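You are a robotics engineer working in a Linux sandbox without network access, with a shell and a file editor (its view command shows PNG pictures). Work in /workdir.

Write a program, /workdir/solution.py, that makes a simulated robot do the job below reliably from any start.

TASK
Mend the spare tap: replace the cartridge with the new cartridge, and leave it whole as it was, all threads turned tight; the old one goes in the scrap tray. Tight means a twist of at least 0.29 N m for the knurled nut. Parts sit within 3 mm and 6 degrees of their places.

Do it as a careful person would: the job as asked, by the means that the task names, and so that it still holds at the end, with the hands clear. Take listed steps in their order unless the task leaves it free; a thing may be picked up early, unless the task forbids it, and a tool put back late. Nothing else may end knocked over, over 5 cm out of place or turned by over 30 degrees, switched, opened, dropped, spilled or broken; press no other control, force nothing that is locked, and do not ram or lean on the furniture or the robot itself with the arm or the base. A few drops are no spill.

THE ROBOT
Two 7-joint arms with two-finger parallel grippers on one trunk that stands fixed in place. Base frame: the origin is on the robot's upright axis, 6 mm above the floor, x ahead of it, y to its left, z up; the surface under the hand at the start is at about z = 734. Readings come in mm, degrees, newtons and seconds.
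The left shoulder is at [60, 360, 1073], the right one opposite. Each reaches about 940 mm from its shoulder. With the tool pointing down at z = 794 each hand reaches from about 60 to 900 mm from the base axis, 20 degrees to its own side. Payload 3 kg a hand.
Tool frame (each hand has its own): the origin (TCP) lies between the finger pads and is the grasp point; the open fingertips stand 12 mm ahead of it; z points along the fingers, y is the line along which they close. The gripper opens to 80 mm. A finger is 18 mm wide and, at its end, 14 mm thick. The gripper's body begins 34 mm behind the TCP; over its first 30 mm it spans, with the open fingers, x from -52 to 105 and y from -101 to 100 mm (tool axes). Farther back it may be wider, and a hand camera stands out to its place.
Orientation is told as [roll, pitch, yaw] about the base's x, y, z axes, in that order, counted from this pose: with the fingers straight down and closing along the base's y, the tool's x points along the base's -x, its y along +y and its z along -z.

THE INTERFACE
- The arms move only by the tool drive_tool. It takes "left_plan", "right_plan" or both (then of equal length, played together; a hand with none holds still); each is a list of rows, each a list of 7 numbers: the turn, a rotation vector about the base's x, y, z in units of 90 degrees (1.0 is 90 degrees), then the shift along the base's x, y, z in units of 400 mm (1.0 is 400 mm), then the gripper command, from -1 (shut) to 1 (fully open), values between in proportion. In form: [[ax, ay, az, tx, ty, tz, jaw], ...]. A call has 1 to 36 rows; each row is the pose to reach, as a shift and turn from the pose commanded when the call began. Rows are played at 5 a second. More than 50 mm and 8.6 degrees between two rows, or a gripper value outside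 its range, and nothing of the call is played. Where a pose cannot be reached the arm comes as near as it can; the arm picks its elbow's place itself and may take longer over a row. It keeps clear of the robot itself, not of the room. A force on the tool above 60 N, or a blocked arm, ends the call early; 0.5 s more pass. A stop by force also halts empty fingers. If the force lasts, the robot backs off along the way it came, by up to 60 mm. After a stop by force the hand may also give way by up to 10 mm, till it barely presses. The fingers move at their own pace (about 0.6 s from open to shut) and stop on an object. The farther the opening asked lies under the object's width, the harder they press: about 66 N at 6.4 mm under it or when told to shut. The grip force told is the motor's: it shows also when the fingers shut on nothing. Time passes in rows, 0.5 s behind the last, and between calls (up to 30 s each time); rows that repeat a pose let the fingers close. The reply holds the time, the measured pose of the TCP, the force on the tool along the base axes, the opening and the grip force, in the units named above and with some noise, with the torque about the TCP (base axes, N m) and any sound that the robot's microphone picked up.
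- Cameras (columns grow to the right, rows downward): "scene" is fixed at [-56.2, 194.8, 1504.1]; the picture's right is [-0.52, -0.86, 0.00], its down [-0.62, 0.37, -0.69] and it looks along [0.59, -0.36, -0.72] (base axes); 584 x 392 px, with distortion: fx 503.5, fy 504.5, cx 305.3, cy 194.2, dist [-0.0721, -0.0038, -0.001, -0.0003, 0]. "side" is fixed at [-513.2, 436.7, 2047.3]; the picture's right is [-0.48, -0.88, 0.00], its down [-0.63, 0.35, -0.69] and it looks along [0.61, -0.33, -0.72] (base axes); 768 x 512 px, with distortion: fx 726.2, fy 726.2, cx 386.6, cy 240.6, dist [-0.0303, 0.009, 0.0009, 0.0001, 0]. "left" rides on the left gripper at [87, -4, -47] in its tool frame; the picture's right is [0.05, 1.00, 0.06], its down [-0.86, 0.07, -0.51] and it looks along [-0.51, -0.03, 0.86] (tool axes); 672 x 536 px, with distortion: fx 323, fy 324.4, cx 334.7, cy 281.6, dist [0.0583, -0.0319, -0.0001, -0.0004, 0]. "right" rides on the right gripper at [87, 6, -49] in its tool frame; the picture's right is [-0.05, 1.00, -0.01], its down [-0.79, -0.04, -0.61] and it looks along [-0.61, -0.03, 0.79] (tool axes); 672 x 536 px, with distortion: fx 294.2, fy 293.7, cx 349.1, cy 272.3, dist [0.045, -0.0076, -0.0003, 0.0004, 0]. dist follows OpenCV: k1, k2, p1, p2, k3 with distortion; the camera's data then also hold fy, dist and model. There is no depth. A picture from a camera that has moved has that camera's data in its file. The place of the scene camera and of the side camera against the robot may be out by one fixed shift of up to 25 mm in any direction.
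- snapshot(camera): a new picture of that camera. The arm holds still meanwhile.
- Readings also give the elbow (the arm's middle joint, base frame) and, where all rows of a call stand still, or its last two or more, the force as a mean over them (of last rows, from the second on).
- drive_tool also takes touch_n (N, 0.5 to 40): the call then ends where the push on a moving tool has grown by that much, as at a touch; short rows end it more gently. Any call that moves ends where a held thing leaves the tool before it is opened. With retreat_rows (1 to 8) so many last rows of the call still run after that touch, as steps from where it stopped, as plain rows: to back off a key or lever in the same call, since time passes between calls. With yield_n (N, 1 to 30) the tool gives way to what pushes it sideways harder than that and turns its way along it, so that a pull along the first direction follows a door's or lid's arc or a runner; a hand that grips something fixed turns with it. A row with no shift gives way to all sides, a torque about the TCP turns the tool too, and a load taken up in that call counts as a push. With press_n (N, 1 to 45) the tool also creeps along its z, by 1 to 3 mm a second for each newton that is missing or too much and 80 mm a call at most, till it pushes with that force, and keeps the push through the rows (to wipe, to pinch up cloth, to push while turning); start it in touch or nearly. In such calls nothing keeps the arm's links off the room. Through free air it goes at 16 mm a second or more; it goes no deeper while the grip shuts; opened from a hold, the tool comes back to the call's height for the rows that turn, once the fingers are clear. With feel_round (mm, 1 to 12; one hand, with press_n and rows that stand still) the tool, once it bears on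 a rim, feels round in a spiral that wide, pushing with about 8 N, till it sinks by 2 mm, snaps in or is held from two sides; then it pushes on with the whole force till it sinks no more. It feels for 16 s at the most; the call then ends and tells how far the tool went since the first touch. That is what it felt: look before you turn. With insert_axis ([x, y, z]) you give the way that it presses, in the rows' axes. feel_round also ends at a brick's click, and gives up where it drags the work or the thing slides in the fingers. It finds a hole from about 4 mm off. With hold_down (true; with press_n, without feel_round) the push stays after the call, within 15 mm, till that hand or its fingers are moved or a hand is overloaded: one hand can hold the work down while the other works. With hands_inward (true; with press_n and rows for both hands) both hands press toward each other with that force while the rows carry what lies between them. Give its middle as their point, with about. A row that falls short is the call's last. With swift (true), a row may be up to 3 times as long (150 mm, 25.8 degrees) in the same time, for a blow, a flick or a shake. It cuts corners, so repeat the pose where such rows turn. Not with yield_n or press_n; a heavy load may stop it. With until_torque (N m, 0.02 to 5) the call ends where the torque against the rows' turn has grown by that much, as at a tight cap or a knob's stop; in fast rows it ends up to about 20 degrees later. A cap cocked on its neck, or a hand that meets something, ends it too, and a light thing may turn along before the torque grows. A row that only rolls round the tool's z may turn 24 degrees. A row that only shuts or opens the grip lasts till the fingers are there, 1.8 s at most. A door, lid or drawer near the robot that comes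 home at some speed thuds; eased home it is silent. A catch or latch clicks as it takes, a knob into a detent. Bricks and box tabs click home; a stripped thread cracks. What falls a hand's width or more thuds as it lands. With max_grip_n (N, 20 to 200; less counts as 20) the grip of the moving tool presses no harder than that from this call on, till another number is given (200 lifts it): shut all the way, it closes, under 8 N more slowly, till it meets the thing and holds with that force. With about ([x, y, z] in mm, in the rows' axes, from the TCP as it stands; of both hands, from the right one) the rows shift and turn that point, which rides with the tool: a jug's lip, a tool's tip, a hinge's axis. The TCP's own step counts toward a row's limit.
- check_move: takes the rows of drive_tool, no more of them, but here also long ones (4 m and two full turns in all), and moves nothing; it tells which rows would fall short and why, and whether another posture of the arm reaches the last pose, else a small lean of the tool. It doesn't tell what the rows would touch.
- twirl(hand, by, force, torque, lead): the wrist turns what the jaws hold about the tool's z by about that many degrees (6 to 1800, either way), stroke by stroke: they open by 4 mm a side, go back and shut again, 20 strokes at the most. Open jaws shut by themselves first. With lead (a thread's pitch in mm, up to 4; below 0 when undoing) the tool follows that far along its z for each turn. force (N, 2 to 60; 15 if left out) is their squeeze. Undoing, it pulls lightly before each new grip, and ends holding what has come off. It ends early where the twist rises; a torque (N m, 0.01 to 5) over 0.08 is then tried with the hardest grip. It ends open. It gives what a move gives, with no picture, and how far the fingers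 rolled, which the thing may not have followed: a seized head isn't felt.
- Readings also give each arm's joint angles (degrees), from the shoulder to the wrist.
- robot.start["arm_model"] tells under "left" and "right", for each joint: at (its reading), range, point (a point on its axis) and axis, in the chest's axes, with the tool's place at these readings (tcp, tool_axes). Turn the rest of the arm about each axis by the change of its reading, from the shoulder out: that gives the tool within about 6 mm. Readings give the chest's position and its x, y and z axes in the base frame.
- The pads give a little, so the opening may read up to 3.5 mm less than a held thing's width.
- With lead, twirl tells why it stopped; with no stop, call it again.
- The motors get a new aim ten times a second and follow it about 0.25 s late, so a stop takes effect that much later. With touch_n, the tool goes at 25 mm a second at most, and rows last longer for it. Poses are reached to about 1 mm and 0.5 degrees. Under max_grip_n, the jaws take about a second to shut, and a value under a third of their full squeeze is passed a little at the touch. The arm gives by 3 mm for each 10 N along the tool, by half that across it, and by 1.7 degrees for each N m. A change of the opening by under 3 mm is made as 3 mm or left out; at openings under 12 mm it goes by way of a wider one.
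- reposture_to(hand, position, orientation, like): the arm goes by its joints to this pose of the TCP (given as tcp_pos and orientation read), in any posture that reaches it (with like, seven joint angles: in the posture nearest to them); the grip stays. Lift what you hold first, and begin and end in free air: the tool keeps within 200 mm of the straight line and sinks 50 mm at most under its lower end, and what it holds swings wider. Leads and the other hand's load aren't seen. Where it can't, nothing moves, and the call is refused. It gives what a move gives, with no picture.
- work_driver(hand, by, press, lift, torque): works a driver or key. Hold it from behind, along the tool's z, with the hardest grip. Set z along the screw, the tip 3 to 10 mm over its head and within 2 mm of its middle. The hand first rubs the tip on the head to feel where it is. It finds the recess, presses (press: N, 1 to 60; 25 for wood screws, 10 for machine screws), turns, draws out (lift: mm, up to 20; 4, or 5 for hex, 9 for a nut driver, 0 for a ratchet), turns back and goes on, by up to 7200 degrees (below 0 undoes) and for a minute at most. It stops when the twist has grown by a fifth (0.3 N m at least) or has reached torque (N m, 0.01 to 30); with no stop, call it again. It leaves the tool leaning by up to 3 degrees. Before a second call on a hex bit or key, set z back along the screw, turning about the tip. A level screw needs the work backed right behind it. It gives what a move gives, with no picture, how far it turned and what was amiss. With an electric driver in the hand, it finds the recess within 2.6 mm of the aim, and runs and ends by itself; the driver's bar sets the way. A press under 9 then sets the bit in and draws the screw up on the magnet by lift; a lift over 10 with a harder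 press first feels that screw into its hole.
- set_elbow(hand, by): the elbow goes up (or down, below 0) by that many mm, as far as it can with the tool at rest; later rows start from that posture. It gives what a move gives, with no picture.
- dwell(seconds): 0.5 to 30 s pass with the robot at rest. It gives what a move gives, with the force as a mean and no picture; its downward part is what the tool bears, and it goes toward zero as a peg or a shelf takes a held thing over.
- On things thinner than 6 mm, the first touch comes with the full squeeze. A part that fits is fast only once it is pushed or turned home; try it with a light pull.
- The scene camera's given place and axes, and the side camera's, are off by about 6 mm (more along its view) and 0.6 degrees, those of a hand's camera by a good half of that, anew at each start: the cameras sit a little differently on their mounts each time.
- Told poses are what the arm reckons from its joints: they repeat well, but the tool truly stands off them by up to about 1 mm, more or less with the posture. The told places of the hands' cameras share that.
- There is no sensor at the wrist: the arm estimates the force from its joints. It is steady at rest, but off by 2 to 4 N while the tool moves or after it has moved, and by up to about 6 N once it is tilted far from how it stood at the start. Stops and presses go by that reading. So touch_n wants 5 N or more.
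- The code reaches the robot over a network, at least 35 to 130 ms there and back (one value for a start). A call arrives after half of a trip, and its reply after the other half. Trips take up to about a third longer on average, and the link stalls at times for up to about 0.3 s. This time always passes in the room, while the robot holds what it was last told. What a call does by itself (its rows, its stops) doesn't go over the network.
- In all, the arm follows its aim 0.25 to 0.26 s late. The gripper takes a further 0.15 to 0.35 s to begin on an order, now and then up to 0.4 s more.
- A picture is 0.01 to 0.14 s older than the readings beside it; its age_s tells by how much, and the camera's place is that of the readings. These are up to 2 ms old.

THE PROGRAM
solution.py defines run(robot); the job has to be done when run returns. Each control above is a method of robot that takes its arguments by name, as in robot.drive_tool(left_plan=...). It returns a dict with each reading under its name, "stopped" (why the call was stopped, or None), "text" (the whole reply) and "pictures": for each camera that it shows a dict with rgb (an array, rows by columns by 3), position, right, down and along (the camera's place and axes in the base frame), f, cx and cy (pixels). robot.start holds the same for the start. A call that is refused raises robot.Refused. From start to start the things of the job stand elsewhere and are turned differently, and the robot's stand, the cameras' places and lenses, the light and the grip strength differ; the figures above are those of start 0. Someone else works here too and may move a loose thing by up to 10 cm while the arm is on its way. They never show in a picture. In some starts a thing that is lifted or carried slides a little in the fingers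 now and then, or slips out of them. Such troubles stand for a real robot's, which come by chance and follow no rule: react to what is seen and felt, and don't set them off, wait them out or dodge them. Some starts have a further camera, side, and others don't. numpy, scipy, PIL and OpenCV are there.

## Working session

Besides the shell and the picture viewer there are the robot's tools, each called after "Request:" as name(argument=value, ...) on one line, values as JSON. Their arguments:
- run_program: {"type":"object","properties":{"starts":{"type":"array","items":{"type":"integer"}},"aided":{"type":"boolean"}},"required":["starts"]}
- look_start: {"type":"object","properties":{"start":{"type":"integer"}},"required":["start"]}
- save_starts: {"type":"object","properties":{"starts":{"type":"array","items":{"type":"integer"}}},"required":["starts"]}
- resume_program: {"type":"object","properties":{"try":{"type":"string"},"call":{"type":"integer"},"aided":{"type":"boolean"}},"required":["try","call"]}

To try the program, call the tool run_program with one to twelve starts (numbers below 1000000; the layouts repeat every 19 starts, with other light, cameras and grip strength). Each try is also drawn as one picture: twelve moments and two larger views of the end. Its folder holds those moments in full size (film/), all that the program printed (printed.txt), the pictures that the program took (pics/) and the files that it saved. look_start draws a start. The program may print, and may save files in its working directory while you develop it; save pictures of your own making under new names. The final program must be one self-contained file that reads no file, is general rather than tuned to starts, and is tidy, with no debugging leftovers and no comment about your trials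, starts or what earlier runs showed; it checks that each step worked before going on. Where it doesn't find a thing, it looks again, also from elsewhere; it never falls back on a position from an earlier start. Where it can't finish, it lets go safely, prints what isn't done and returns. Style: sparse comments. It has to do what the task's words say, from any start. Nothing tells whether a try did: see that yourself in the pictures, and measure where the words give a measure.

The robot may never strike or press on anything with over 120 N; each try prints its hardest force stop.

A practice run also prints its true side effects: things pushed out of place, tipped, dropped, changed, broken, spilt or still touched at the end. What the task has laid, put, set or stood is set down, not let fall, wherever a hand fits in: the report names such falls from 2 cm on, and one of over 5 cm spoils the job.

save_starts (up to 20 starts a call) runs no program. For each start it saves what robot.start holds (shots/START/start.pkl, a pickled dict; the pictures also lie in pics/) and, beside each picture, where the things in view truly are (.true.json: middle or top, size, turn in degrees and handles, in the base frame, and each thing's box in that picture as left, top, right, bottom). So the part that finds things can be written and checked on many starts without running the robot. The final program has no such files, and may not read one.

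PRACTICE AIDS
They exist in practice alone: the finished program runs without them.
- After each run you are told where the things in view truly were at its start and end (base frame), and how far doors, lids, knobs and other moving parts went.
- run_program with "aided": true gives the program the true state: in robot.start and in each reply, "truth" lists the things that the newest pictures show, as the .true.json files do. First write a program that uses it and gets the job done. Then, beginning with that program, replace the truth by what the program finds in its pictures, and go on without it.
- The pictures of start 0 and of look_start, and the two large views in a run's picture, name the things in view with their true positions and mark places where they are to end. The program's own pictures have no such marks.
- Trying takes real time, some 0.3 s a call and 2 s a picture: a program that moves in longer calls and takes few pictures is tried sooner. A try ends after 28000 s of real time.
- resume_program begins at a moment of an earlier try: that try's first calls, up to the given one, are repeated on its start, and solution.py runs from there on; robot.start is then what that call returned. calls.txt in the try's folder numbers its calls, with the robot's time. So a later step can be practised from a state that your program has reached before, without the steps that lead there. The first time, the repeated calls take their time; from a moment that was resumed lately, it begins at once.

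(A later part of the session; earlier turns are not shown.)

```bash
cd /workdir && cat src/d_job.py
```

```text
SEEN, SURE = 0.22, 0.27
RIB_FAINT, RIB_CLEAR = 0.17, 0.3
NUDGES = ((0, 0, 0), (-1.1, 0, -2.5), (1.1, 0, 2.5), (0, 1, 0), (0, -1, 0), (-2.2, 0, 0), (2.2, 0, 0),
          (-1, -1, 2.5), (1, 1, -2.5), (-1, 1, 0), (1, -1, 0), (0, 0, 5), (0, 0, -5))


class Job:
    def __init__(self, robot):
        self.fitter, self.helper = Hand(robot, 'left'), Hand(robot, 'right')
        self.hand = self.fitter
        self.bench, self.before = None, []
        self.held = self.hold = self.width = None
        self.laid, self.cleared, self.tried, self.attempt = set(), set(), [], 0
        self.seats = {}
        self.offsets = [0.0]  # how far ahead of the tap's axis the camera saw the parts that were lifted off it

    # Getting about

    def use(self, hand):
        if hand is not self.hand:
            self.hand.stow()
            self.hand = hand

    def safe_height(self, path):
        rots = [turned(*pose[3:]) for pose in path]
        lows = [gripper_bottom(rot[2], 80)[0] for rot in rots] + [self.base(rot)[2] for rot in rots if self.held]
        least = self.bench.stack(self.held)[:, 2].max() + 14 - min(lows)
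        if not self.held:
            least = max(least, self.bench.level(HUB_TOP) + 35)
        obstacles = self.bench.obstacles(self.held)
        for height in least + np.arange(0, 180, 15):
            if all(clearance(obstacles, at(pose, height), rot, 80)[0] > 8 for pose, rot in zip(path, rots)):
                break
        return height

    def fly(self, xy, yaw, z=None, lean=PLUMB, jaw=None):
        """Rises clear of everything, crosses over upright and then takes the given lean and height."""
        hand, step = self.hand, 22 if self.held else 40
        goal = np.r_[at(xy, hand.aim[2]), yaw, lean]
        corners = [hand.aim, np.r_[hand.aim[:4], PLUMB], np.r_[goal[:4], PLUMB], goal]
        height = self.safe_height(np.vstack([np.linspace(a, b, 12) for a, b in zip(corners, corners[1:])]))
        z = height if z is None else z
        if abs(goal - hand.aim).max() > 8:
            hand.rise(height)
            if z < height - 1 or lean != PLUMB:
                hand.go(xy, height, yaw, PLUMB, jaw, step)
            if lean != PLUMB:
                hand.go(lean=lean)
        hand.go(xy, z, yaw, lean, jaw, step, hold=1, wary=z < height - 1)

    # Looking

    def look_at(self, xy, yaw=None, z=None):
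        hand = self.hand
        xy = hand.within_reach(xy, 15)
        self.fly(xy, hand.nearest_yaw(xy, hand.yaw if yaw is None else yaw), z)
        return hand.look()

    def look_round(self, xy, count, z=None):
        low, high = self.hand.yaw_range(xy)
        yaws = np.linspace(low + 25, high - 25, count)
        order = 1 if abs(yaws[0] - self.hand.yaw) < abs(yaws[-1] - self.hand.yaw) else -1
        return [self.look_at(xy, yaw, z) for yaw in yaws[::order]][::order]

    def overview(self):
        self.use(self.fitter)
        self.hand.rise(self.bench.level(0) + 300)
        self.hand.go(jaw=80)
        return self.look_round(self.bench.tap.pos, 4, self.bench.level(0) + 300)

    def sweeps(self):
        """Rows of pictures from high over the table."""
        for x, ys in ((430, (260, 130, 0, -130)), (560, (-130, 0, 130, 260)), (300, (390, 190, -10, -210))):
            self.hand.rise(HIGH)
            views = []
            for y in ys:
                self.hand.move((x, y), HIGH, 0, jaw=80, step=45, hold=1)
                views.append(self.hand.look())
            yield views

    def survey(self):
        self.helper.stow()
        self.before = []
        for views in self.sweeps():
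            self.before.append(views)
            table = table_height(point_cloud(views))
            ahead = np.mean([view.eye for view in views], 0) + 200 * X
            guesses = [] if table is None else likely_handles(views, at(ahead, table))
            if any(self.find_tap(guess.pos) for guess in guesses[:3]):
                return self.map_table(views)
        raise Stuck('the tap was not found')

    def find_tap(self, guess):
        """Looks at the handle from several sides, which also shows how the camera sits on the hand."""
        hand = self.hand
        top = guess + HANDLE.height * Z
        hand.move(hand.within_reach(top, 30), top[2] + 135, 0, step=45, hold=1)
        views = [hand.look()]
        hub = search(HANDLE.core, 1, views, all_round(Pose(guess, np.eye(3)), 30, 60), 20, 14, [Z])
        if hub.score < 0.42 or hand.spare_reach(guess) < 0:
            return False
        sights = [views[0].sight(hub.pos + HANDLE.height * Z)]
        ray = views[0].rays(sights[0][:2])[0]
        top = views[0].eye + ray * (top[2] - views[0].eye[2]) / ray[2]
        low, high = hand.yaw_range(top)
        for yaw, rise in zip((low + 130, low + 20, low + 70, high - 130, high - 20, 0), (110, 110, 50, 45, 45, 42)):
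            hand.go(top, top[2] + rise, yaw, hold=1)
            view = hand.look()
            seen = search(HANDLE.core, 1, [view], [Pose(top - HANDLE.height * Z, hub.rot)], 14, 12)
            if seen.score > 0.35:
                views.append(view)
                sights.append(view.sight(seen.pos + HANDLE.height * Z))
                top = self.adjust_camera(views, sights, top)
        if len(views) < 5:
            return False

        hand.settle(top + 32 * Z, 0, jaw=0)
        hand.go(hold=3)
        for _ in range(3):
            if hand.move(z=top[2] - 2, step=1.6, touch_n=6):
                raise Stuck('the handle was not where it was seen')
            if hand.pos[2] < top[2] + 22:
                break
        top = self.adjust_camera(views, sights, at(top, hand.pos[2] - FINGERTIPS), felt=True)
        hand.go(z=top[2] + 40)
        hand.go(jaw=80)

        _, scale = see_plate(views, top, hub.rot)
        top = self.adjust_camera(views, sights, top, felt=True, scale=scale)
        plate, scale = see_plate(views, top, hub.rot)
        handle = top - scale * HANDLE.height * Z
        rot = max((turned(plate.yaw + quarter) for quarter in (0, 90, 180, 270)),
                  key=lambda rot: agreement(HANDLE.shape, scale, views, handle, rot)[0])
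        self.bench = Bench(Pose(top - scale * HUB_TOP * Z, rot), scale)
        return plate.score > SEEN

    def adjust_camera(self, views, sights, point, felt=False, scale=None):
        """Fits the camera's mount and a point to the sights of it; their distances count once the scale is known."""
        mount, sights = self.hand.mount, np.multiply(sights, (1, 1, scale or 1))

        def misses(x):
            mount[:] = x[:6]
            seen = ([view.sight(x[6:]) for view in views] - sights) * (1, 1, 0.3 if scale else 0)
            return np.r_[seen.ravel(), 0.13 * x[:3], 1.6 * x[3:6], (5 if felt else 0.02) * (x[8] - point[2])]

        def slopes(x):
            return np.column_stack([(misses(x + d) - misses(x - d)) / 0.2 for d in 0.1 * np.eye(9)])

        best = least_squares(misses, np.r_[mount, point], slopes, loss='soft_l1').x
        mount[:] = best[:6]
        return best[6:]

    def map_table(self, views):
        bench = self.bench
        self.before.insert(0, self.overview())
        views = views + self.before[0]
        bench.neutral, bench.mat, bench.room = mat_round(views, bench.tap, bench.scale)
        self.find_tray(chain([views], self.sweeps()))
        starts = [Pose(at(spot, bench.level(0)), np.eye(3)) for spot in blue_spots(views, bench.tap.pos, bench.neutral)]
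        bench.places[NEW] = search(NEW.core, bench.scale, views, starts + [bench.tap], 20)
        bench.note_surroundings(views)

    def find_tray(self, looks):
        """One picture may confirm the tray's place; a new place takes several."""
        bench = self.bench
        for views in looks:
            tray = see_tray(views, bench.tap.pos, bench.neutral)
            if tray.score > SURE and (len(views) > 1 or apart(tray.pos, bench.tray.pos) < 8):
                bench.tray = tray
                return
        raise Mishap('the scrap tray was not found')

    def tray_looks(self):
        yield [self.hand.look()]
        yield self.look_round(self.bench.tray.pos, 3)
        yield self.look_round(self.bench.tap.pos, 4, self.bench.level(0) + 300)

    def on_tap(self, part):
        """The part's pose if it is seen on the tap's axis."""
        self.use(self.fitter)
        bench, start, views = self.bench, self.bench.seat(part), []
        start.pos[2] += 10
        z = bench.level(max(part.seat + part.height + 12, STEM_TOP + 20 * bool(self.attempt))) + 24
        for turn in (0, -50, 40):
            views.append(self.look_at(start.pos, start.yaw + turn, z))
            pose = search(part.shape, bench.scale, views, [start], 0, 14)
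            score = refine(part.shape, bench.scale, views, pose).score
            if score > SURE:
                return pose
        askew = see_askew(part, bench.scale, views, Pose(start.pos + 10 * Z, start.rot))
        if askew.score > max(SURE, 1.25 * score):
            return askew
        return pose if score > (SEEN if part in CARTRIDGES else 0.9 * SURE) else None

    def find(self, part):
        self.use(self.fitter)
        best, last = Pose(self.bench.tap.pos, np.eye(3)), self.bench.places.get(part)
        for pose in self.sightings(part, last):
            best = finest([best, pose])
            unmoved = last and max(apart(best.pos, last.pos), apart(best.place(50 * Z), last.place(50 * Z))) < 3
            if best.score > (SEEN if unmoved else SURE):
                break
        if best.score < SEEN:
            raise Mishap('it was not found')
        self.bench.places[part] = best
        return best

    def sightings(self, part, last):
        """Looks for a part where it was left, round about there, and then all over the table."""
        if last and last.tilt < 25 and not self.attempt:
            yield see_standing(part, self.bench.scale, [self.look_at(last.pos, last.yaw)], self.bench.stood(last), 18)
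        if last:
            yield self.inspect(part, last.place(self.bench.scale * part.middle))
        for spot in self.suspects(part):
            if spot[0] > 150 and self.hand.spare_reach(spot) > -150:
                with suppress(Mishap):
                    yield self.inspect(part, spot)

    def inspect(self, part, spot):
        bench, floors = self.bench, self.bench.floors(spot)
        views = [View(view.picture, view.mount, [bench.spout()]) for view in self.look_round(spot, 3)]
        credit = partial(bench.credit, part, views)
        standing = see_standing(part, bench.scale, views, Pose(floors[0], np.eye(3)), 96)
        if standing.score > SEEN and apart(standing.pos, spot) > 15:
            floors += bench.floors(standing.pos)
        standing.score *= credit(standing)
        return finest([standing, see_part(part, bench.scale, views, floors, credit)])

    def suspects(self, part):
        bench = self.bench
        looks = chain([self.overview()], self.sweeps())
        if part is NEW:
            for views in looks:
                yield from blue_spots(views, bench.tap.pos, bench.neutral)[:2]
        else:
            known = [bench.stack(part), bench.seat(HANDLE).place(bench.scale * HANDLE.bulk), *bench.loose(part)]
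            for before, views in zip(self.before, looks):
                yield from changed_spots(before, views, bench.tap.pos + part.middle, known)

    def find_rib(self):
        """Looks at the sides of the square stem in turn, till the rib faces the camera."""
        bench, pose = self.bench, self.bench.places[NEW]
        yaws = pose.yaw + np.array([0, 90, 180, 270])
        contrasts = np.array([0.0 if self.hand.can_face(pose.pos, yaw) else RIB_FAINT for yaw in yaws])
        for k in np.flatnonzero(contrasts == 0):
            if contrasts.max() < RIB_CLEAR:
                view = self.look_at(pose.pos, yaws[k])
                seen = search(NEW.core, bench.scale, [view], [Pose(pose.pos, turned(yaws[k]))], 6)
                if seen.score < SEEN:
                    raise Mishap('it was no longer there')
                contrasts[k] = rib_contrast(view, seen, bench.scale)
        bench.places[NEW] = Pose(pose.pos, turned(yaws[contrasts.argmax()]))

    # Holding

    def base(self, rot):
        return self.bench.base(self.held, self.hold, rot)

    @property
    def foot(self):
        return self.hand.pos + self.base(self.hand.rot)

    @property
    def load(self):
        return Pose(self.hand.pos + self.hand.rot @ self.hold.pos, self.hand.rot @ self.hold.rot)

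    @load.setter
    def load(self, pose):
        self.hold = Pose((pose.pos - self.hand.pos) @ self.hand.rot, self.hand.rot.T @ pose.rot, pose.score)

    @property
    def gripping(self):
        return -3.5 < self.hand.opening - self.width * self.bench.scale < 4

    def clamp(self, part):
        self.hand.move(jaw=0, hold=6 if part.squeeze < 200 else 4, max_grip_n=part.squeeze)
        if not self.gripping:
            self.hand.move(hold=5)
        if not self.gripping:
            raise Mishap('the fingers did not close on it')

    def grasp(self, part, pose, tcp, yaw, width=None, play=PLAY):
        """Comes down along the fingers and takes the part."""
        hand, self.width = self.hand, width or part.width
        back = turned(yaw, *hand.lean)[:, 2]
        hand.settle(tcp + back * ((hand.aim[:3] - tcp) @ back), yaw, jaw=self.bench.gape(self.width, play))
        if not any(hand.move(tcp, tcp[2], yaw, step=5, touch_n=force) or np.linalg.norm(hand.pos - tcp) < 2.5
                   for force in (8, 12)):
            hand.back_off(10, step=5)
            raise Mishap('the fingers met something')
        self.clamp(part)
        self.held, self.load = part, pose
        self.bench.places.pop(part, None)
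        self.laid.discard(part)

    def measure_hold(self):
        """Whether the held part was seen between the fingers."""
        if not self.gripping:
            raise Mishap('it slipped out of the fingers')
        pose = see_held(self.held, self.bench.scale, self.hand.look(), self.load, self.hand.rot[:, 1])
        if pose.score > SEEN:
            self.load = pose
        return pose.score > SEEN

    def check_rib(self):
        """Looks for the rib again on the held cartridge, where nothing hides it."""
        facing = Pose(self.load.pos, self.load.rot @ turned(-self.hold.yaw))
        if (rib_contrast(self.hand.look(), facing, self.bench.scale) > RIB_CLEAR) != (abs(wrap(self.hold.yaw)) < 45):
            raise Mishap('its rib is on another side')

    def release(self):
        part, self.held = self.held, None
        self.hand.move(jaw=self.bench.gape(self.width), hold=4)
        if part in self.bench.places and self.hand.lean == PLUMB:
            self.shake_off(part)
        self.hand.back_off(45, step=12, hold=1)

    def shake_off(self, part):
        """Rocks the open hand if the part has followed a finger, till it stays behind."""
        hand, pose = self.hand, self.bench.places[part]
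        for _ in range(4):
            seen = search(part.core or part.shape, self.bench.scale, [hand.look()], [pose], 14)
< truncated 3 characters >         drift = (seen.pos - pose.pos) @ hand.rot[:, 1]
            if seen.score < SEEN or abs(drift) < 3:
                return
            pose.pos = seen.pos
            for pitch in (14, -14, 0):
                hand.move(lean=(pitch, 0), hold=1)
            hand.move(hand.aim[:3] + 5 * np.sign(drift) * hand.rot[:, 1], hold=1)

    def set_down(self, floor):
        """Lowers the held part till it rests, and lets go."""
        hand = self.hand
        hand.move(z=floor + 20 - self.base(hand.rot)[2], step=10, hold=1, wary=True)
        doubt = 12 if self.measure_hold() else 30
        for force in (6, 8, 10):
            touched = not hand.move(z=floor - 10 - self.base(hand.rot)[2], step=2.5, touch_n=force)
            if self.foot[2] < floor + 3:
                break
        if not touched or self.foot[2] > floor + doubt:
            raise Mishap('it did not come to rest')
        self.bench.places[self.held] = self.load
        self.laid.add(self.held)
        self.release()

    def free_spot(self, lean, shun):
        """Where to put the held part: the old cartridge in the tray if this hand gets there, else on the mat."""
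        hand, bench, part = self.hand, self.bench, self.held
        hands = [hand] + [self.helper] * (part is OLD) + [self.fitter]
        for spots, merit in [bench.tray_spots(hand)] * (part is OLD) + [bench.mat_spots(hands, part, shun)]:
            for spot, yaw in bench.best_spots(spots, merit, hands, part, self.hold, lean, bench.gape(self.width)):
                if hand.can_reach(spot - self.base(turned(yaw, *lean)), yaw, lean):
                    return spot, yaw
        raise Mishap('there is no room to put it down')

    def park(self, lean=PLUMB, shun=None):
        for _ in range(4):
            spot, yaw = self.free_spot(lean, shun)
            tcp, tray = spot - self.base(turned(yaw, *lean)), self.bench.tray
            self.fly(tcp, yaw, tcp[2] + 50, lean)
            if self.bench.in_tray(spot) and lean == PLUMB:
                self.find_tray(self.tray_looks())
            if apart(tray.pos, self.bench.tray.pos) < 8 and abs(self.hand.yaw - yaw) < 1:
                return self.set_down(spot[2])
        raise Mishap('the tray did not stay in its place')

    def lift(self, part, room):
        """Takes a part as it lies with either hand. Gives the lean to put it down with, or None if it is hemmed in."""
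        bench, hands = self.bench, [self.fitter, self.helper]
        if part is OLD and not len(bench.tray_spots(self.fitter)[0]):
            hands.reverse()
        for hand, (grip, width, lean) in product(hands, bench.leaning_grasps(part, room)):
            yaw, slant = angles(grip.rot)
            stale = any(other is hand and abs(grip.rot - old.rot).max() < 0.2 and apart(grip.pos, old.pos) < 15
                        for other, old in self.tried)
            if stale or not hand.can_face(grip.pos, yaw) or hand.spare_reach(grip.place(200 * Z)) < 0:
                continue
            self.tried.append((hand, grip))
            self.use(hand)
            yaw, start = hand.nearest_yaw(grip.pos, yaw), grip.place(55 * Z)
            if hand.can_reach(grip.pos, yaw, slant) and hand.can_reach(start, yaw, slant):
                self.fly(start, yaw, start[2], slant, bench.gape(width, TIGHT_PLAY))
                self.grasp(part, bench.places[part], grip.pos, yaw, width, TIGHT_PLAY)
                hand.back_off(55, step=8)
                self.tried.clear()
                return lean
        return None

    def shift(self, part):
        """Puts a part in a better place, standing if there is room for that, or else clears a neighbour away."""
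        pose = self.bench.places[part]
        distance = {other: apart(place.pos, pose.pos) for other, place in self.bench.places.items()}
        near = [other for other in sorted(distance, key=distance.get)
                if distance[other] < 150 and other not in self.cleared | {part, OLD}]
        for room, other in product((1, -4), [part] + near):
            if other is not part:
                self.find(other)
            lean = self.lift(other, room)
            if lean:
                self.cleared.add(other)
                return self.park(lean, None if other is part else pose)
        raise Mishap('neither hand can get at it')

    def pick(self, part):
        bench = self.bench
        for _ in range(6):
            if self.find(part).tilt <= 6 and part is NEW:
                self.find_rib()
            yaw = bench.grip_yaw(self.hand, part)
            if yaw is not None:
                break
            self.shift(part)
        else:
            raise Mishap('it could not be stood up')
        pose, up = bench.places[part], bench.grip_height(part) * Z
        self.fly(pose.pos, yaw, (pose.pos + up)[2] + 45, jaw=bench.gape(part.width))
        pose = search(part.shape, bench.scale, [self.hand.look()], [pose], 10, spins=[Z] * bool(part.core))
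        if pose.score < SEEN:
            raise Mishap('it was no longer there')
        turn = wrap(pose.yaw - yaw) * bool(part.core)
        turn = 90 * round(turn / 90) if part is NEW else turn
        self.grasp(part, Pose(pose.pos, turned(yaw + turn)), pose.pos + up, yaw)
        self.hand.back_off(30, step=10)

    # Working on the tap

    def strokes(self):
        middle = np.mean(self.hand.yaw_range(self.bench.tap.pos))
        return middle - 120, middle + 120

    def regrip(self, z, yaw):
        self.hand.go(z=z)
        self.hand.go(jaw=NUT.width * self.bench.scale + 14, hold=3)
        self.hand.go(self.bench.tap.pos, z, yaw, PLUMB, hold=1)
        self.clamp(NUT)

    def unscrew(self):
        """Turns the nut back under a light pull till it lifts."""
        hand, axis = self.hand, self.bench.tap.pos
        low, high = self.strokes()
        for _ in range(10):
            start, slack = hand.pos[2], hand.aim[2]
            hand.go(axis, slack + 4.5)
            for yaw in np.linspace(low, high, 4)[1:]:
                lead = PITCH * (yaw - low) / 360
                hand.go(axis, slack + 4.5 + lead, yaw)
                if hand.pos[2] > start + lead + 2:
                    hand.move(z=slack + lead + 9, step=1.5, hold=1)
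                    if hand.pos[2] > start + lead + 5:
                        return
            self.regrip(slack + lead, low)
        raise Mishap('it did not come loose')

    def take_off(self, part, pose):
        hand, bench = self.hand, self.bench
        up = bench.grip_height(part) * Z
        if pose.tilt > 10 and not part.core:
            self.grasp(part, pose, pose.place(0.75 * up), wrap(bearing(pose.rot[:, 2]) + 45, 180) - 45)
        elif part is NUT:
            self.grasp(part, pose, pose.place(up), self.strokes()[0])
            self.unscrew()
        else:
            self.grasp(part, pose, pose.place(up), wrap(pose.yaw))
        hand.go(z=hand.aim[2] + 28, step=2.5)
        hand.go(z=max(hand.aim[2], self.safe_height([hand.aim])), step=15, hold=1)
        expected = self.hold.pos
        self.measure_hold()
        if self.hold.tilt < 1.5:
            self.offsets.append(np.clip(self.hold.pos[0] - expected[0], -2, 2))

    def over_tap(self, gap):
        """The TCP, yaw and lean that hold the part upright over its seat."""
        bench, hold = self.bench, self.hold
        entry = at(bench.tap.pos, bench.level(NECK_TOP if self.held is NEW else STEM_TOP) + gap)
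        yaw, lean = angles(bench.tap.rot @ hold.rot.T)
        yaw = self.strokes()[1] if self.held is NUT else self.hand.nearest_yaw(entry, yaw)
        lean = lean if hold.tilt > 1.5 else PLUMB
        return entry - turned(yaw, *lean) @ (hold.pos - np.mean(self.offsets) * X), yaw, lean

    def put_on(self):
        """Brings the held part over the tap and lowers it onto its seat."""
        hand, part = self.hand, self.held
        seat, slack = self.bench.level(part.seat), {NUT: 7.0, RING: 2.5}.get(part, 5.0)
        tcp, yaw, lean = self.over_tap(14)
        self.fly(tcp, yaw, tcp[2], lean)
        if self.measure_hold() and part is NEW:
            self.check_rib()
        tcp, yaw, lean = self.over_tap(6)
        hand.settle(tcp, yaw, lean=lean)
        for ahead, aside, turn in NUDGES:
            tcp, yaw, lean = self.over_tap(0)
            hand.move(tcp + turned(yaw) @ (ahead, aside, 0), None, yaw + turn * bool(part.core), lean)
            hand.move(z=seat - self.hold.pos[2] - 9, step=3, touch_n=part.push)
            if part is NEW and self.load.pos[2] < self.bench.level(NECK_TOP) - 2:
                self.bear_down(seat - self.hold.pos[2] - 3)
            if self.load.pos[2] > seat + slack or not self.gripping:
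                self.measure_hold()
            if self.load.pos[2] < seat + slack:
                return
            hand.move(z=hand.aim[2] + 3)
        hand.move(z=self.over_tap(14)[0][2], step=3)
        raise Mishap('it did not go on')

    def bear_down(self, z):
        """Pushes on to a height with growing force, till the part snaps in, bottoms out or no fit would need more."""
        hand, drag = self.hand, 18
        while hand.pos[2] > z and hand.push < 51 and 'snap' not in hand.sounds:
            height = hand.pos[2]
            if not hand.move(z=hand.aim[2] - min(2, 0.3 * (54 - hand.push)), hold=1):
                break
            if hand.pos[2] < height - 1:
                drag = max(drag, hand.push)
            if self.held and hand.pos[2] < z + 7.5 and hand.push > drag + 7:
                break
        hand.move(z=hand.pos[2])

    def tighten(self, limit):
        """Turns on in small steps; gives the twist that the nut bore before the pads slipped or it was plenty."""
        hand, twists = self.hand, [0.0]
        for yaw in np.arange(hand.yaw, max(hand.yaw - 20, limit), -1.2)[1:]:
            if not hand.move(yaw=yaw, hold=2) or hand.twist > 2.7 * TIGHT:
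                return hand.twist
            twists.append(hand.twist)
        return np.convolve(twists, np.ones(3) / 3).max()

    def screw_on(self):
        """Turns the nut down. The nearer the twist stays to what is asked, the more strokes have to confirm it."""
        hand, surplus = self.hand, 0.0
        low, high = self.strokes()
        if hand.lean != PLUMB:
            self.regrip(hand.aim[2], high)
        hand.move(z=hand.aim[2] - 2.5)
        for _ in range(16):
            if not hand.move(self.bench.tap.pos, hand.aim[2] - 1, low, until_torque=0.5):
                twist = self.tighten(low - 10)
                surplus += max(twist - TIGHT, 0)
                if surplus > 0.4:
                    return twist
            self.regrip(hand.pos[2], high)
        raise Mishap('it did not come tight')

    def press(self, part):
        """Pushes a loosely set part home with the fingertips."""
        hand, seat = self.hand, self.bench.seat(part)
        top = seat.pos[2] + part.height * self.bench.scale + FINGERTIPS
        hand.settle(at(seat.pos, hand.aim[2]), hand.yaw, lean=PLUMB, jaw=20 if part is DOME else 0)
        hand.go(hold=4)
        hand.move(z=top + 2, step=4, hold=1, wary=True)
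        self.bear_down(top - 6)
        hand.move(z=hand.aim[2] + 25, step=5)
        hand.go(jaw=self.bench.gape(part.width))

    def sits_home(self, part):
        pose = self.on_tap(part)
        if pose is None:
            return False
        slack = 0.9 if part in (DOME, HANDLE) and 'snap' not in self.hand.sounds else 1.8
        return pose.pos[2] - self.seats[OLD if part is NEW else part] < slack

    # The steps

    def remove(self, part):
        if part in self.bench.places:
            return
        pose = self.on_tap(part)
        if pose:
            self.seats.setdefault(part, pose.pos[2])
            self.take_off(part, pose)
            self.park()
        elif part is not OLD or OLD not in self.seats:
            self.find(part)

    def scrap(self):
        for _ in range(5):
            pose = self.find(OLD)
            self.find_tray(self.tray_looks())
            if OLD in self.laid and self.bench.in_tray(pose.place(OLD.middle), 36):
                return
            self.shift(OLD)
        raise Mishap('it is not in the tray')

    def fit(self, part):
        self.remove(part)
        self.pick(part)
        self.hand.sounds = ''
        self.put_on()
        if part is NUT:
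            print(f'The nut is tightened with {self.screw_on():.2f} N m.')
        self.release()
        if (part in (DOME, HANDLE) and 'snap' not in self.hand.sounds) or (part is NEW and not self.sits_home(part)):
            self.press(part)
        if not self.sits_home(part):
            raise Mishap('it does not sit in its place')

    def recover(self):
        """Empties the hand and draws it back."""
        hand, part = self.hand, self.held
        if not (part and self.gripping):
            self.held = None
            hand.move(jaw=max(hand.jaw, hand.opening + 15), hold=3)
            hand.back_off(40, step=10)
            hand.move(jaw=80)
        elif apart(self.foot, self.bench.tap.pos) < 12 and self.foot[2] < self.bench.stack(part)[:, 2].max() - 4:
            self.release()
        else:
            self.bench.room[apart(self.bench.mat, self.foot) < 40] = 0
            self.park(hand.lean)

    def give_up(self):
        with suppress(Mishap):
            self.recover()
        if self.held:
            self.hand.move(z=self.bench.level(0), step=5, touch_n=8)
            self.release()

    def persist(self, words, step, *args):
        """Whether the step worked within a few attempts."""
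        self.cleared.clear()
        for self.attempt in range(8):
            try:
                if self.attempt:
                    self.recover()
                step(*args)
                return True
            except Mishap as mishap:
                print(f'Trying to {words}: {mishap}.')
        self.give_up()
        return False

    def steps(self):
        return [('find the tap, the tray and the new cartridge', self.survey),
                *((f'take off the {part.name}', self.remove, part) for part in (HANDLE, DOME, NUT, RING, OLD)),
                ('put the old cartridge in the scrap tray', self.scrap),
                *((f'fit the {part.name}', self.fit, part) for part in (NEW, RING, NUT, DOME, HANDLE)),
                ('see that the old cartridge is still in the tray', self.scrap)]


def run(robot):
    job = Job(robot)
    undone = [words for words, *_ in job.steps()]
    try:
        for words, step, *args in job.steps():
            if job.persist(words, step, *args):
                undone.remove(words)
            elif step != job.scrap:
                break
    except (Stuck, Mishap, robot.Refused) as trouble:
        print(f'Stopped: {trouble}.')
        with suppress(Mishap, robot.Refused):
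            job.give_up()
    with suppress(Mishap, robot.Refused):
        job.hand.stow()
    print(f'Not done: {"; ".join(undone)}.' if undone else 'The tap is mended.')
```

```bash
cd /workdir && cat src/c_bench.py && sed -n 1,200p src/a_vision.py
```

```text
class Bench:
    """What is known of the table, and the choices that follow from it."""

    def __init__(self, tap, scale):
        self.tap, self.scale = tap, scale
        self.tray = self.neutral = self.mat = self.room = None
        self.cloud = np.zeros((0, 3))
        self.places = {}

    def level(self, height):
        return self.tap.pos[2] + height * self.scale

    def seat(self, part):
        return Pose(at(self.tap.pos, self.level(part.seat)), self.tap.rot)

    def grip_height(self, part):
        return max(part.grip * self.scale, FINGERTIPS + 1.4, (STEM_TOP - part.seat) * self.scale - 30)

    def gape(self, width, play=PLAY):
        return min(width * self.scale + play, 80)

    def in_tray(self, point, half=42):
        return abs((point - self.tray.pos) @ self.tray.rot)[:2].max() < half

    def floors(self, spot):
        """The points under a spot on which a part may rest."""
        beyond = (abs((spot - self.tap.pos) @ self.tap.rot)[:2] / self.scale - (45, 59)).max()
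        heights = [TRAY_FLOOR * self.in_tray(spot)] + [PLATE_TOP] * int(beyond < 30 or self.in_tray(spot, 65))
        return [at(spot, self.level(height)) for height in heights]

    def stood(self, pose):
        floor = min(self.floors(pose.pos), key=lambda point: abs(point[2] - pose.pos[2]))
        return Pose(floor, turned(pose.yaw))

    def note_surroundings(self, views):
        cloud = np.unique(np.round(point_cloud(views) / 6) * 6, axis=0)
        cloud = cloud[cKDTree(cloud).query_ball_point(cloud, 30, return_length=True) >= 8]
        keep = (abs((cloud - self.tap.pos) @ self.tap.rot + 40 * X)[:, :2] - (115, 75)).max(1) > 0
        keep &= (cloud[:, 2] > self.level(28)) & (apart(cloud, self.tap.pos) < 750)
        for pose, radius, height in ((self.tray, 80, 45), (self.places[NEW], 35, 100)):
            keep &= (apart(cloud, pose.pos) > radius) | (cloud[:, 2] > self.level(height))
        self.cloud = np.unique(np.round(cloud[keep] / 12) * 12, axis=0)

    def stack(self, but=None):
        """Points of the tap's body and of the parts that are on it."""
        points = [hoop(27, height) for height in (20, 40, 60, 80)] + [hoop(21, NECK_TOP)]
        points += [part.bulk + part.seat * Z for part in (HANDLE, DOME, NUT, *CARTRIDGES)
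                   if part not in self.places and part is not but]
        return self.tap.place(self.scale * np.vstack(points))

    def loose(self, but=None):
        return [pose.place(self.scale * part.bulk) for part, pose in self.places.items() if part is not but]

    def credit(self, part, views, pose):
        """How far to believe a pose, going by the part's colour, the hole in its top and what else is there."""
        if part in CARTRIDGES:
            barrel = pose.place(self.scale * (part.middle + hoop(8, -8)))
            if (max(blueness(view, barrel, self.neutral) for view in views) > 0.25) != (part is NEW):
                return 0.0
        if part in TOP_HOLES and pose.tilt < 30 and refine(TOP_HOLES[part], self.scale, views, pose).score < 0.3:
            return 0.5
        points = (pose.place(self.scale * part.bulk) - self.tap.pos) @ self.tap.rot / self.scale
        sunk = (points[:, 2] < PLATE_TOP * (abs(points[:, :2]) < (39, 54)).all(1) - 5).any()
        taken = any(apart(place.place(self.scale * other.middle), pose.place(self.scale * part.middle)) < 22
                    for other, place in self.places.items() if other is not part)
        return 0.5 if sunk or taken else 1.0

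    def spout(self):
        return self.tap.place(self.scale * SPOUT)

    def obstacles(self, but=None):
        plate = self.tap.place(self.scale * lattice(spread(45, 11), spread(60, 12), [PLATE_TOP]))
        things = [plate, self.spout(), self.stack(but), self.cloud]
        if self.tray:
            rim = lattice(spread(48, 12), spread(48, 12), [TRAY_TOP])
            things.append(self.tray.place(rim[abs(rim[:, :2]).max(1) > 40]))
            if OLD not in self.places and but is not OLD:
                things.append(self.tray.place(OLD.bulk + TRAY_FLOOR * Z))
        return np.vstack(things + self.loose(but))

    def base(self, part, hold, rot):
        """From the TCP to the point that would rest on a table under the middle of a held part."""
        return at(rot @ hold.place(self.scale * part.middle), (hold.place(self.scale * part.bulk) @ rot[2]).min())

    def tray_spots(self, hand):
        """Points of the tray's floor, each with a merit."""
        spots = self.tray.place(lattice(spread(15, 5), spread(15, 5), [TRAY_FLOOR]))
        spots = spots[hand.spare_reach(spots) > -5]
        return spots, 20 * np.minimum(hand.spare_reach(spots), 5) - 3 * apart(spots, self.tray.pos)

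    def mat_spots(self, hands, part, shun=None):
        """Bare points of the mat that the hands reach, each with a merit."""
        reach = np.min([hand.spare_reach(self.mat) for hand in hands], 0)
        merit = 0.5 * np.minimum(self.room, 50) + np.minimum(reach, 90) - apart(self.mat, self.tap.pos)
        if shun:
            merit += 5 * np.minimum(apart(self.mat, shun.pos), 170)
        usable = (self.room > part.radius * self.scale + 6) & (reach > 10)
        return self.mat[usable], merit[usable]

    def best_spots(self, spots, merit, hands, part, hold, lean, gape):
        """Spots and yaws with room for a held part and the open hand, the best first."""
        obstacles = self.obstacles(part)
        near, choices = cKDTree(obstacles[obstacles[:, 2] < self.level(100), :2]), []
        for yaw in np.linspace(*hands[0].yaw_range(self.tap.pos), 21)[2:-2] if len(spots) else ():
            rot = turned(yaw, *lean)
            tcps = spots - self.base(part, hold, rot)
            margin = near.query((tcps[:, None] + hold.place(self.scale * part.bulk[::2]) @ rot.T)[..., :2])[0].min(1)
            gap = np.minimum(margin - 3, clearance(obstacles, tcps, rot, gape))
            gap = np.minimum(gap, near.query(spots[:, :2])[0] - part.radius * self.scale - 3)
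            axis = rot @ hold.rot[:, 2]
            later = turned(bearing(axis), 50) if axis[2] < 0.5 else turned(yaw)
            later_gap = np.minimum(clearance(obstacles, tcps, later, gape),
                                   hands[-1].spare_reach(tcps + 200 * later[:, 2]))
            worth = (merit + 40 * np.minimum(gap, 12) + 10 * np.minimum(later_gap, 12) + 2 * np.minimum(margin, 25)
                     - 0.1 * abs(yaw - hands[0].yaw))
            if gap[worth.argmax()] > 1:
                choices.append((worth.max(), spots[worth.argmax()], yaw))
        return [choice[1:] for choice in sorted(choices, key=lambda choice: -choice[0])]

    def grip_yaw(self, hand, part):
        """The yaw at which to take a standing part straight from above, or None."""
        pose = self.places[part]
        if pose.tilt > 6 or hand.spare_reach(pose.pos) < 0:
            return None
        if part in CARTRIDGES:
            turns = [(quarter + off, 4 * abs(off) + 200 * (not hand.can_face(self.tap.pos, self.tap.yaw + quarter)))
                     for quarter in (0, 90, -90, 180) for off in spread(24, 12)]
        else:
            turns = [(turn, abs(turn) * (part is HANDLE)) for turn in spread(45 if part is HANDLE else 180, 15)]
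            turns += [(180 + turn, 60 + abs(turn)) for turn in spread(45, 15)]
        obstacles, choices = self.obstacles(part), []
        for turn, cost in turns:
            yaw = hand.nearest_yaw(pose.pos, pose.yaw + turn)
            gap = clearance(obstacles, pose.pos + self.grip_height(part) * Z, turned(yaw), self.gape(part.width))[0]
            fits = part is not HANDLE or hand.can_face(self.tap.pos, self.tap.yaw + turn)
            if gap > 1 and fits and hand.can_face(pose.pos, pose.yaw + turn):
                choices.append((25 * min(gap, 8) - cost - 0.1 * abs(wrap(turn)), yaw))
        return max(choices)[1] if choices else None

    def leaning_grasps(self, part, least_room):
        """Grasps across a part as it lies, with their width and the lean that best stands it up; the best first."""
        pose = self.places[part]
        obstacles = np.vstack([self.obstacles(part)] + [pose.place(self.scale * LEVER)] * (part is HANDLE))
        obstacles = obstacles[np.argsort(apart(obstacles, pose.pos))[:900]]
        body, floor = pose.place(self.scale * part.bulk), self.floors(pose.pos)[0][2]
        leans = lattice(spread(60, 4), spread(32, 4))[:, :2]
        ups = np.array([turned(0, *lean)[2] for lean in leans])
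        bottoms = {width: gripper_bottom(ups, self.gape(width)) for _, width in part.girths}
        sides = heading(np.array([80, -80]) if part is HANDLE else spread(180, 10))

        def options(rot, gain):
            for (height, width), back in product(part.girths, (0, 4, 8)):
                tcp, gape = pose.place(self.scale * height * Z) + back * rot[:, 2], self.gape(width, TIGHT_PLAY)
                gap = tcp[2] + gripper_bottom(rot[2], gape)[0] - floor
                tcp[2] += max(1.3 - gap, 0)
                held = (body - tcp) @ rot
                later = bottoms[width] - (held @ ups.T).min(0)
                worth = np.where(later > 0.5, gain + 6 * np.minimum(later, 4), -np.inf)
                under_palm = (held[:, 2] - 10 * (abs(held[:, 0]) > 25)).max() < 31
                if back - gap < min(0.3 * width, 8.5) and np.isfinite(worth.max()) and under_palm:
                    room = clearance(obstacles, tcp, rot, gape)[0]
                    ease = 8 * min(gap, 3) + (6 * min(room, 7) if room > 1 else 100 * room - 600)
                    if room > least_room:
                        yield (worth.max() + ease - 0.3 * back ** 2 + 0.5 * width,
                               Pose(tcp, rot), width, tuple(leans[worth.argmax()]))

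        choices = []
        for turn, tip in product(spread(180, 15)[1:], spread(180, 5)[1:]):
            rot = pose.rot @ turned(turn, tip)
            if rot[2, 2] > 0.38:
                inner = ups @ rot.T @ pose.rot
                standing, lying = angle_of(inner[:, 2]), angle_of((inner @ sides.T).max(1))
                gain = np.select([standing < part.safe_tilt, lying < 20], [300 - 4 * standing, -3 * lying], -np.inf)
                gain -= 0.3 * abs(leans).sum(1) + 0.3 * angle_of(rot[2, 2]) + 40 * abs(rot[2, 1])
                choices += sorted(options(rot, gain), key=lambda option: -option[0])[:1]
        return [choice[1:] for choice in sorted(choices, key=lambda choice: -choice[0])]
"""Strips a mixer tap, swaps its cartridge and builds it up again.

Lengths are in mm, angles in degrees. Sizes are nominal and multiplied by the scale seen on the tap.
A yaw is the way a hand faces; a part has the yaw of a hand whose camera is on its lever or rib side.
"""
from contextlib import suppress
from dataclasses import dataclass
from functools import cached_property, partial, reduce
from itertools import chain, combinations, product

import cv2
import numpy as np
from scipy.optimize import least_squares, minimize
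from scipy.spatial import cKDTree
from scipy.spatial.transform import Rotation

X, Y, Z = np.eye(3)


def unit(v):
    return v / np.maximum(np.linalg.norm(v, axis=-1, keepdims=True), 1e-9)


def wrap(angle, span=360.0):
    return (angle + span / 2) % span - span / 2


def heading(yaw):
    a = np.radians(yaw)
    return np.stack([np.cos(a), np.sin(a), 0 * a], -1)


def bearing(v):
    return np.degrees(np.arctan2(v[1], v[0]))


def angle_of(cosine):
    return np.degrees(np.arccos(np.clip(cosine, -1, 1)))


def turned(yaw, pitch=0.0, roll=0.0):
    return Rotation.from_euler('ZYX', [yaw, pitch, roll], degrees=True).as_matrix()


def angles(rot):
    yaw, *lean = Rotation.from_matrix(rot).as_euler('ZYX', degrees=True)
    return yaw, tuple(lean)


def at(xy, z):
    return np.array([xy[0], xy[1], z], float)


def apart(a, b):
    return np.linalg.norm(np.asarray(a)[..., :2] - np.asarray(b)[..., :2], axis=-1)


def spread(half, step):
    n = int(half / step)
    return step * np.arange(-n, n + 1)


def lattice(xs, ys, zs=(0.0,)):
    return np.stack(np.meshgrid(xs, ys, zs, indexing='ij'), -1).reshape(-1, 3).astype(float)


def hoop(radius, height):
    return radius * heading(np.arange(0, 360, 22.5)) + height * Z


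def string(a, b):
    return np.linspace(a, b, 2 + int(np.linalg.norm(np.subtract(b, a)) / 8))


@dataclass
class Pose:
    pos: np.ndarray
    rot: np.ndarray
    score: float = 0.0

    @property
    def yaw(self):
        return bearing(self.rot[:, 1]) - 90

    @property
    def tilt(self):
        return angle_of(self.rot[2, 2])

    def place(self, points):
        return self.pos + points @ self.rot.T

    def swung(self, point, turn):
        spin = cv2.Rodrigues(np.radians(turn))[0]
        return Pose(point + spin @ (self.pos - point), spin @ self.rot)


def finest(poses):
    return max(poses, key=lambda pose: pose.score)


class View:
    """A picture of a hand camera. mount is the shared correction of that camera's place and axes.

    ignored holds the points of known things whose edges don't count; stride thins out the outlines tried on it.
    """

    def __init__(self, picture, mount, ignored=(), stride=1):
        self.ignored, self.stride = ignored, stride
        self.picture, self.rgb, self.mount = picture, np.ascontiguousarray(picture['rgb'], np.uint8), mount
        self.told_eye = np.array(picture['position'], float)
        self.told_axes = np.column_stack([picture['right'], picture['down'], picture['along']])
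        self.f = picture['f']
        self.lens = np.array([[self.f, 0, picture['cx']], [0, picture.get('fy', self.f), picture['cy']], [0, 0, 1]])
        self.dist = np.array(picture.get('dist', np.zeros(5)), float)

    @property
    def eye(self):
        return self.told_eye + self.told_axes @ self.mount[:3]

    @property
    def axes(self):
        return self.told_axes @ cv2.Rodrigues(np.radians(self.mount[3:]))[0]

    def project(self, points):
        local = ((points - self.eye) @ self.axes).astype(np.float32)
        depth = np.maximum(local[..., 2], 1)
        x, y = local[..., 0] / depth, local[..., 1] / depth
        k1, k2, p1, p2 = self.dist[:4].tolist()
        r2 = np.minimum(x * x + y * y, 2.5)
        gain = 1 + r2 * (k1 + k2 * r2) + 2 * (p1 * y + p2 * x)
        (fx, _, cx), (_, fy, cy) = self.lens[:2].tolist()
        return np.stack([(x * gain + p2 * r2) * fx + cx, (y * gain + p1 * r2) * fy + cy], -1)

    def sight(self, point):
        """The column, row and distance at which a point is seen."""
        return np.r_[self.project(point), np.linalg.norm(point - self.eye)]

    def slopes(self, points, ways):
        return unit(self.project(points + 0.5 * ways) - self.project(points))

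    def rays(self, pixels):
        flat = cv2.undistortPoints(np.asarray(pixels, float).reshape(-1, 1, 2), self.lens, self.dist)[:, 0]
        return unit(np.column_stack([flat, np.ones(len(flat))])) @ self.axes.T

    def read(self, image, points):
        """Values of an image at rows by columns of points in the room; nan outside the picture."""
        return cv2.remap(image, self.project(points), None, cv2.INTER_LINEAR, borderValue=(np.nan,) * 4)

    def cover(self, image, things, value):
        for points in things:
            ahead = points[unit(points - self.eye) @ self.axes[:, 2] > 0.5]
            if len(ahead):
                cv2.fillConvexPoly(image, cv2.convexHull(self.project(ahead).astype(np.int32)), value)
        return image

    @cached_property
    def coarse(self):
        halved = {key: self.picture[key] / 2 for key in ('f', 'fy', 'cx', 'cy') if key in self.picture}
        return View(dict(self.picture, rgb=cv2.pyrDown(self.rgb), **halved), self.mount, self.ignored, 3)

    @cached_property
    def smooth(self):
        return cv2.GaussianBlur(self.rgb.astype(np.float32), (0, 0), 0.7)

    @cached_property
    def tone(self):
        """Logarithms of brightness, of red over green and of blue over green."""
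        r, g, b = cv2.split(np.log(cv2.GaussianBlur(self.smooth, (0, 0), 0.8) + 4))
        return cv2.merge([(r + g + b) / 3, r - g, b - g])

    @cached_property
    def edges(self):
        """Doubled-angle gradient, of length near 1 on the crest of any clear edge."""
        gx, gy = cv2.Scharr(self.smooth, -1, 1, 0), cv2.Scharr(self.smooth, -1, 0, 1)
        energy = (gx * gx + gy * gy).sum(2)
        crest = cv2.dilate(energy, np.ones((5, 5))) + 5 * float(np.percentile(energy, 35)) + 1
        doubled = cv2.merge([(gx * gx - gy * gy).sum(2) / crest, (2 * gx * gy).sum(2) / crest])
        return self.cover(doubled, self.ignored, 0)

    @cached_property
    def features(self):
        grey = cv2.cvtColor(self.rgb, cv2.COLOR_RGB2GRAY)
        grey = cv2.convertScaleAbs(grey, alpha=200 / max(np.percentile(grey, 95), 1))
        spots, marks = cv2.SIFT_create(3000, contrastThreshold=0.012).detectAndCompute(grey, None)
        return np.array([spot.pt for spot in spots]) - 0.25, marks


class Shape:
    """The edges of a thing standing on its origin, each with the normals of the faces that show it."""

    def __init__(self, gap=1.5):
        self.gap, self.points, self.walls = gap, np.zeros((0, 4, 3)), []

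    def add(self, *columns):
        self.points = np.vstack([self.points, np.stack(np.broadcast_arrays(*columns), 1)])
        return self

    def rim(self, radius, height, face, wall=True, side=0.0):
        angles = np.linspace(0, 360, max(18, int(6.3 * radius / self.gap)), endpoint=False)
        out = heading(angles)
```

```bash
cd /workdir && ls runs/060_start2068 && sed -n 70,150p runs/060_start2068/calls.txt | cut -c1-220 && cat runs/060_start2068/printed.txt | head -30
```

```text
calls.txt
film
film.png
pics
printed.txt
solution.py
70 132.6 s snapshot
71 133.6 s check_move
72 135.2 s drive_tool
73 140.2 s drive_tool
74 142.2 s drive_tool
75 142.2 s snapshot
76 145.5 s drive_tool
77 147.0 s drive_tool
78 147.1 s snapshot
79 148.3 s drive_tool
80 149.9 s drive_tool
81 151.1 s drive_tool
82 152.0 s drive_tool
83 152.1 s snapshot
84 153.3 s drive_tool
85 154.9 s drive_tool
86 156.1 s drive_tool
87 157.1 s drive_tool
88 157.1 s snapshot
89 158.3 s drive_tool
90 159.9 s drive_tool
91 161.1 s drive_tool
92 162.1 s drive_tool
93 162.1 s snapshot
94 163.3 s drive_tool
95 164.9 s drive_tool
96 166.1 s drive_tool
97 167.1 s drive_tool
98 168.6 s drive_tool
99 170.2 s drive_tool
100 171.7 s drive_tool
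101 173.3 s drive_tool
102 173.4 s snapshot
103 174.2 s drive_tool
104 176.2 s drive_tool
105 177.8 s drive_tool
106 177.9 s snapshot
107 178.7 s drive_tool
108 181.7 s drive_tool
109 183.3 s drive_tool
110 183.3 s snapshot
111 188.3 s drive_tool
112 191.2 s drive_tool
113 192.1 s drive_tool
114 194.1 s drive_tool
115 195.2 s drive_tool
116 196.3 s drive_tool
117 198.1 s drive_tool
118 199.4 s drive_tool
119 200.2 s drive_tool
120 205.2 s drive_tool
121 206.8 s drive_tool
122 207.8 s drive_tool
123 207.8 s snapshot
124 212.6 s drive_tool
125 214.4 s drive_tool
126 215.4 s drive_tool
127 216.3 s drive_tool
128 219.1 s drive_tool
129 220.1 s drive_tool
130 221.2 s drive_tool
131 222.8 s drive_tool
132 224.2 s drive_tool
133 224.9 s drive_tool
134 229.7 s drive_tool
135 231.3 s drive_tool
136 232.3 s drive_tool
137 232.3 s snapshot
138 237.2 s drive_tool
139 239.0 s drive_tool
140 241.0 s drive_tool
141 242.2 s drive_tool
142 243.3 s drive_tool
143 245.1 s drive_tool
144 246.5 s drive_tool
145 247.2 s drive_tool
146 252.0 s drive_tool
147 253.6 s drive_tool
148 254.5 s drive_tool
149 254.6 s snapshot
150 255.4 s drive_tool
Trying to take off the nut: the fingers met something.
Trying to take off the nut: the fingers met something.
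Trying to take off the nut: the fingers met something.
Trying to take off the nut: it was not found.
Trying to take off the nut: it was not found.
Trying to take off the nut: it was not found.
Trying to take off the nut: it was not found.
Trying to take off the nut: it was not found.
Not done: take off the nut; take off the ring; take off the old cartridge; put the old cartridge in the scrap tray; fit the new cartridge; fit the ring; fit the nut; fit the dome; fit the handle; see that the old cartridge is still in the tray.
```

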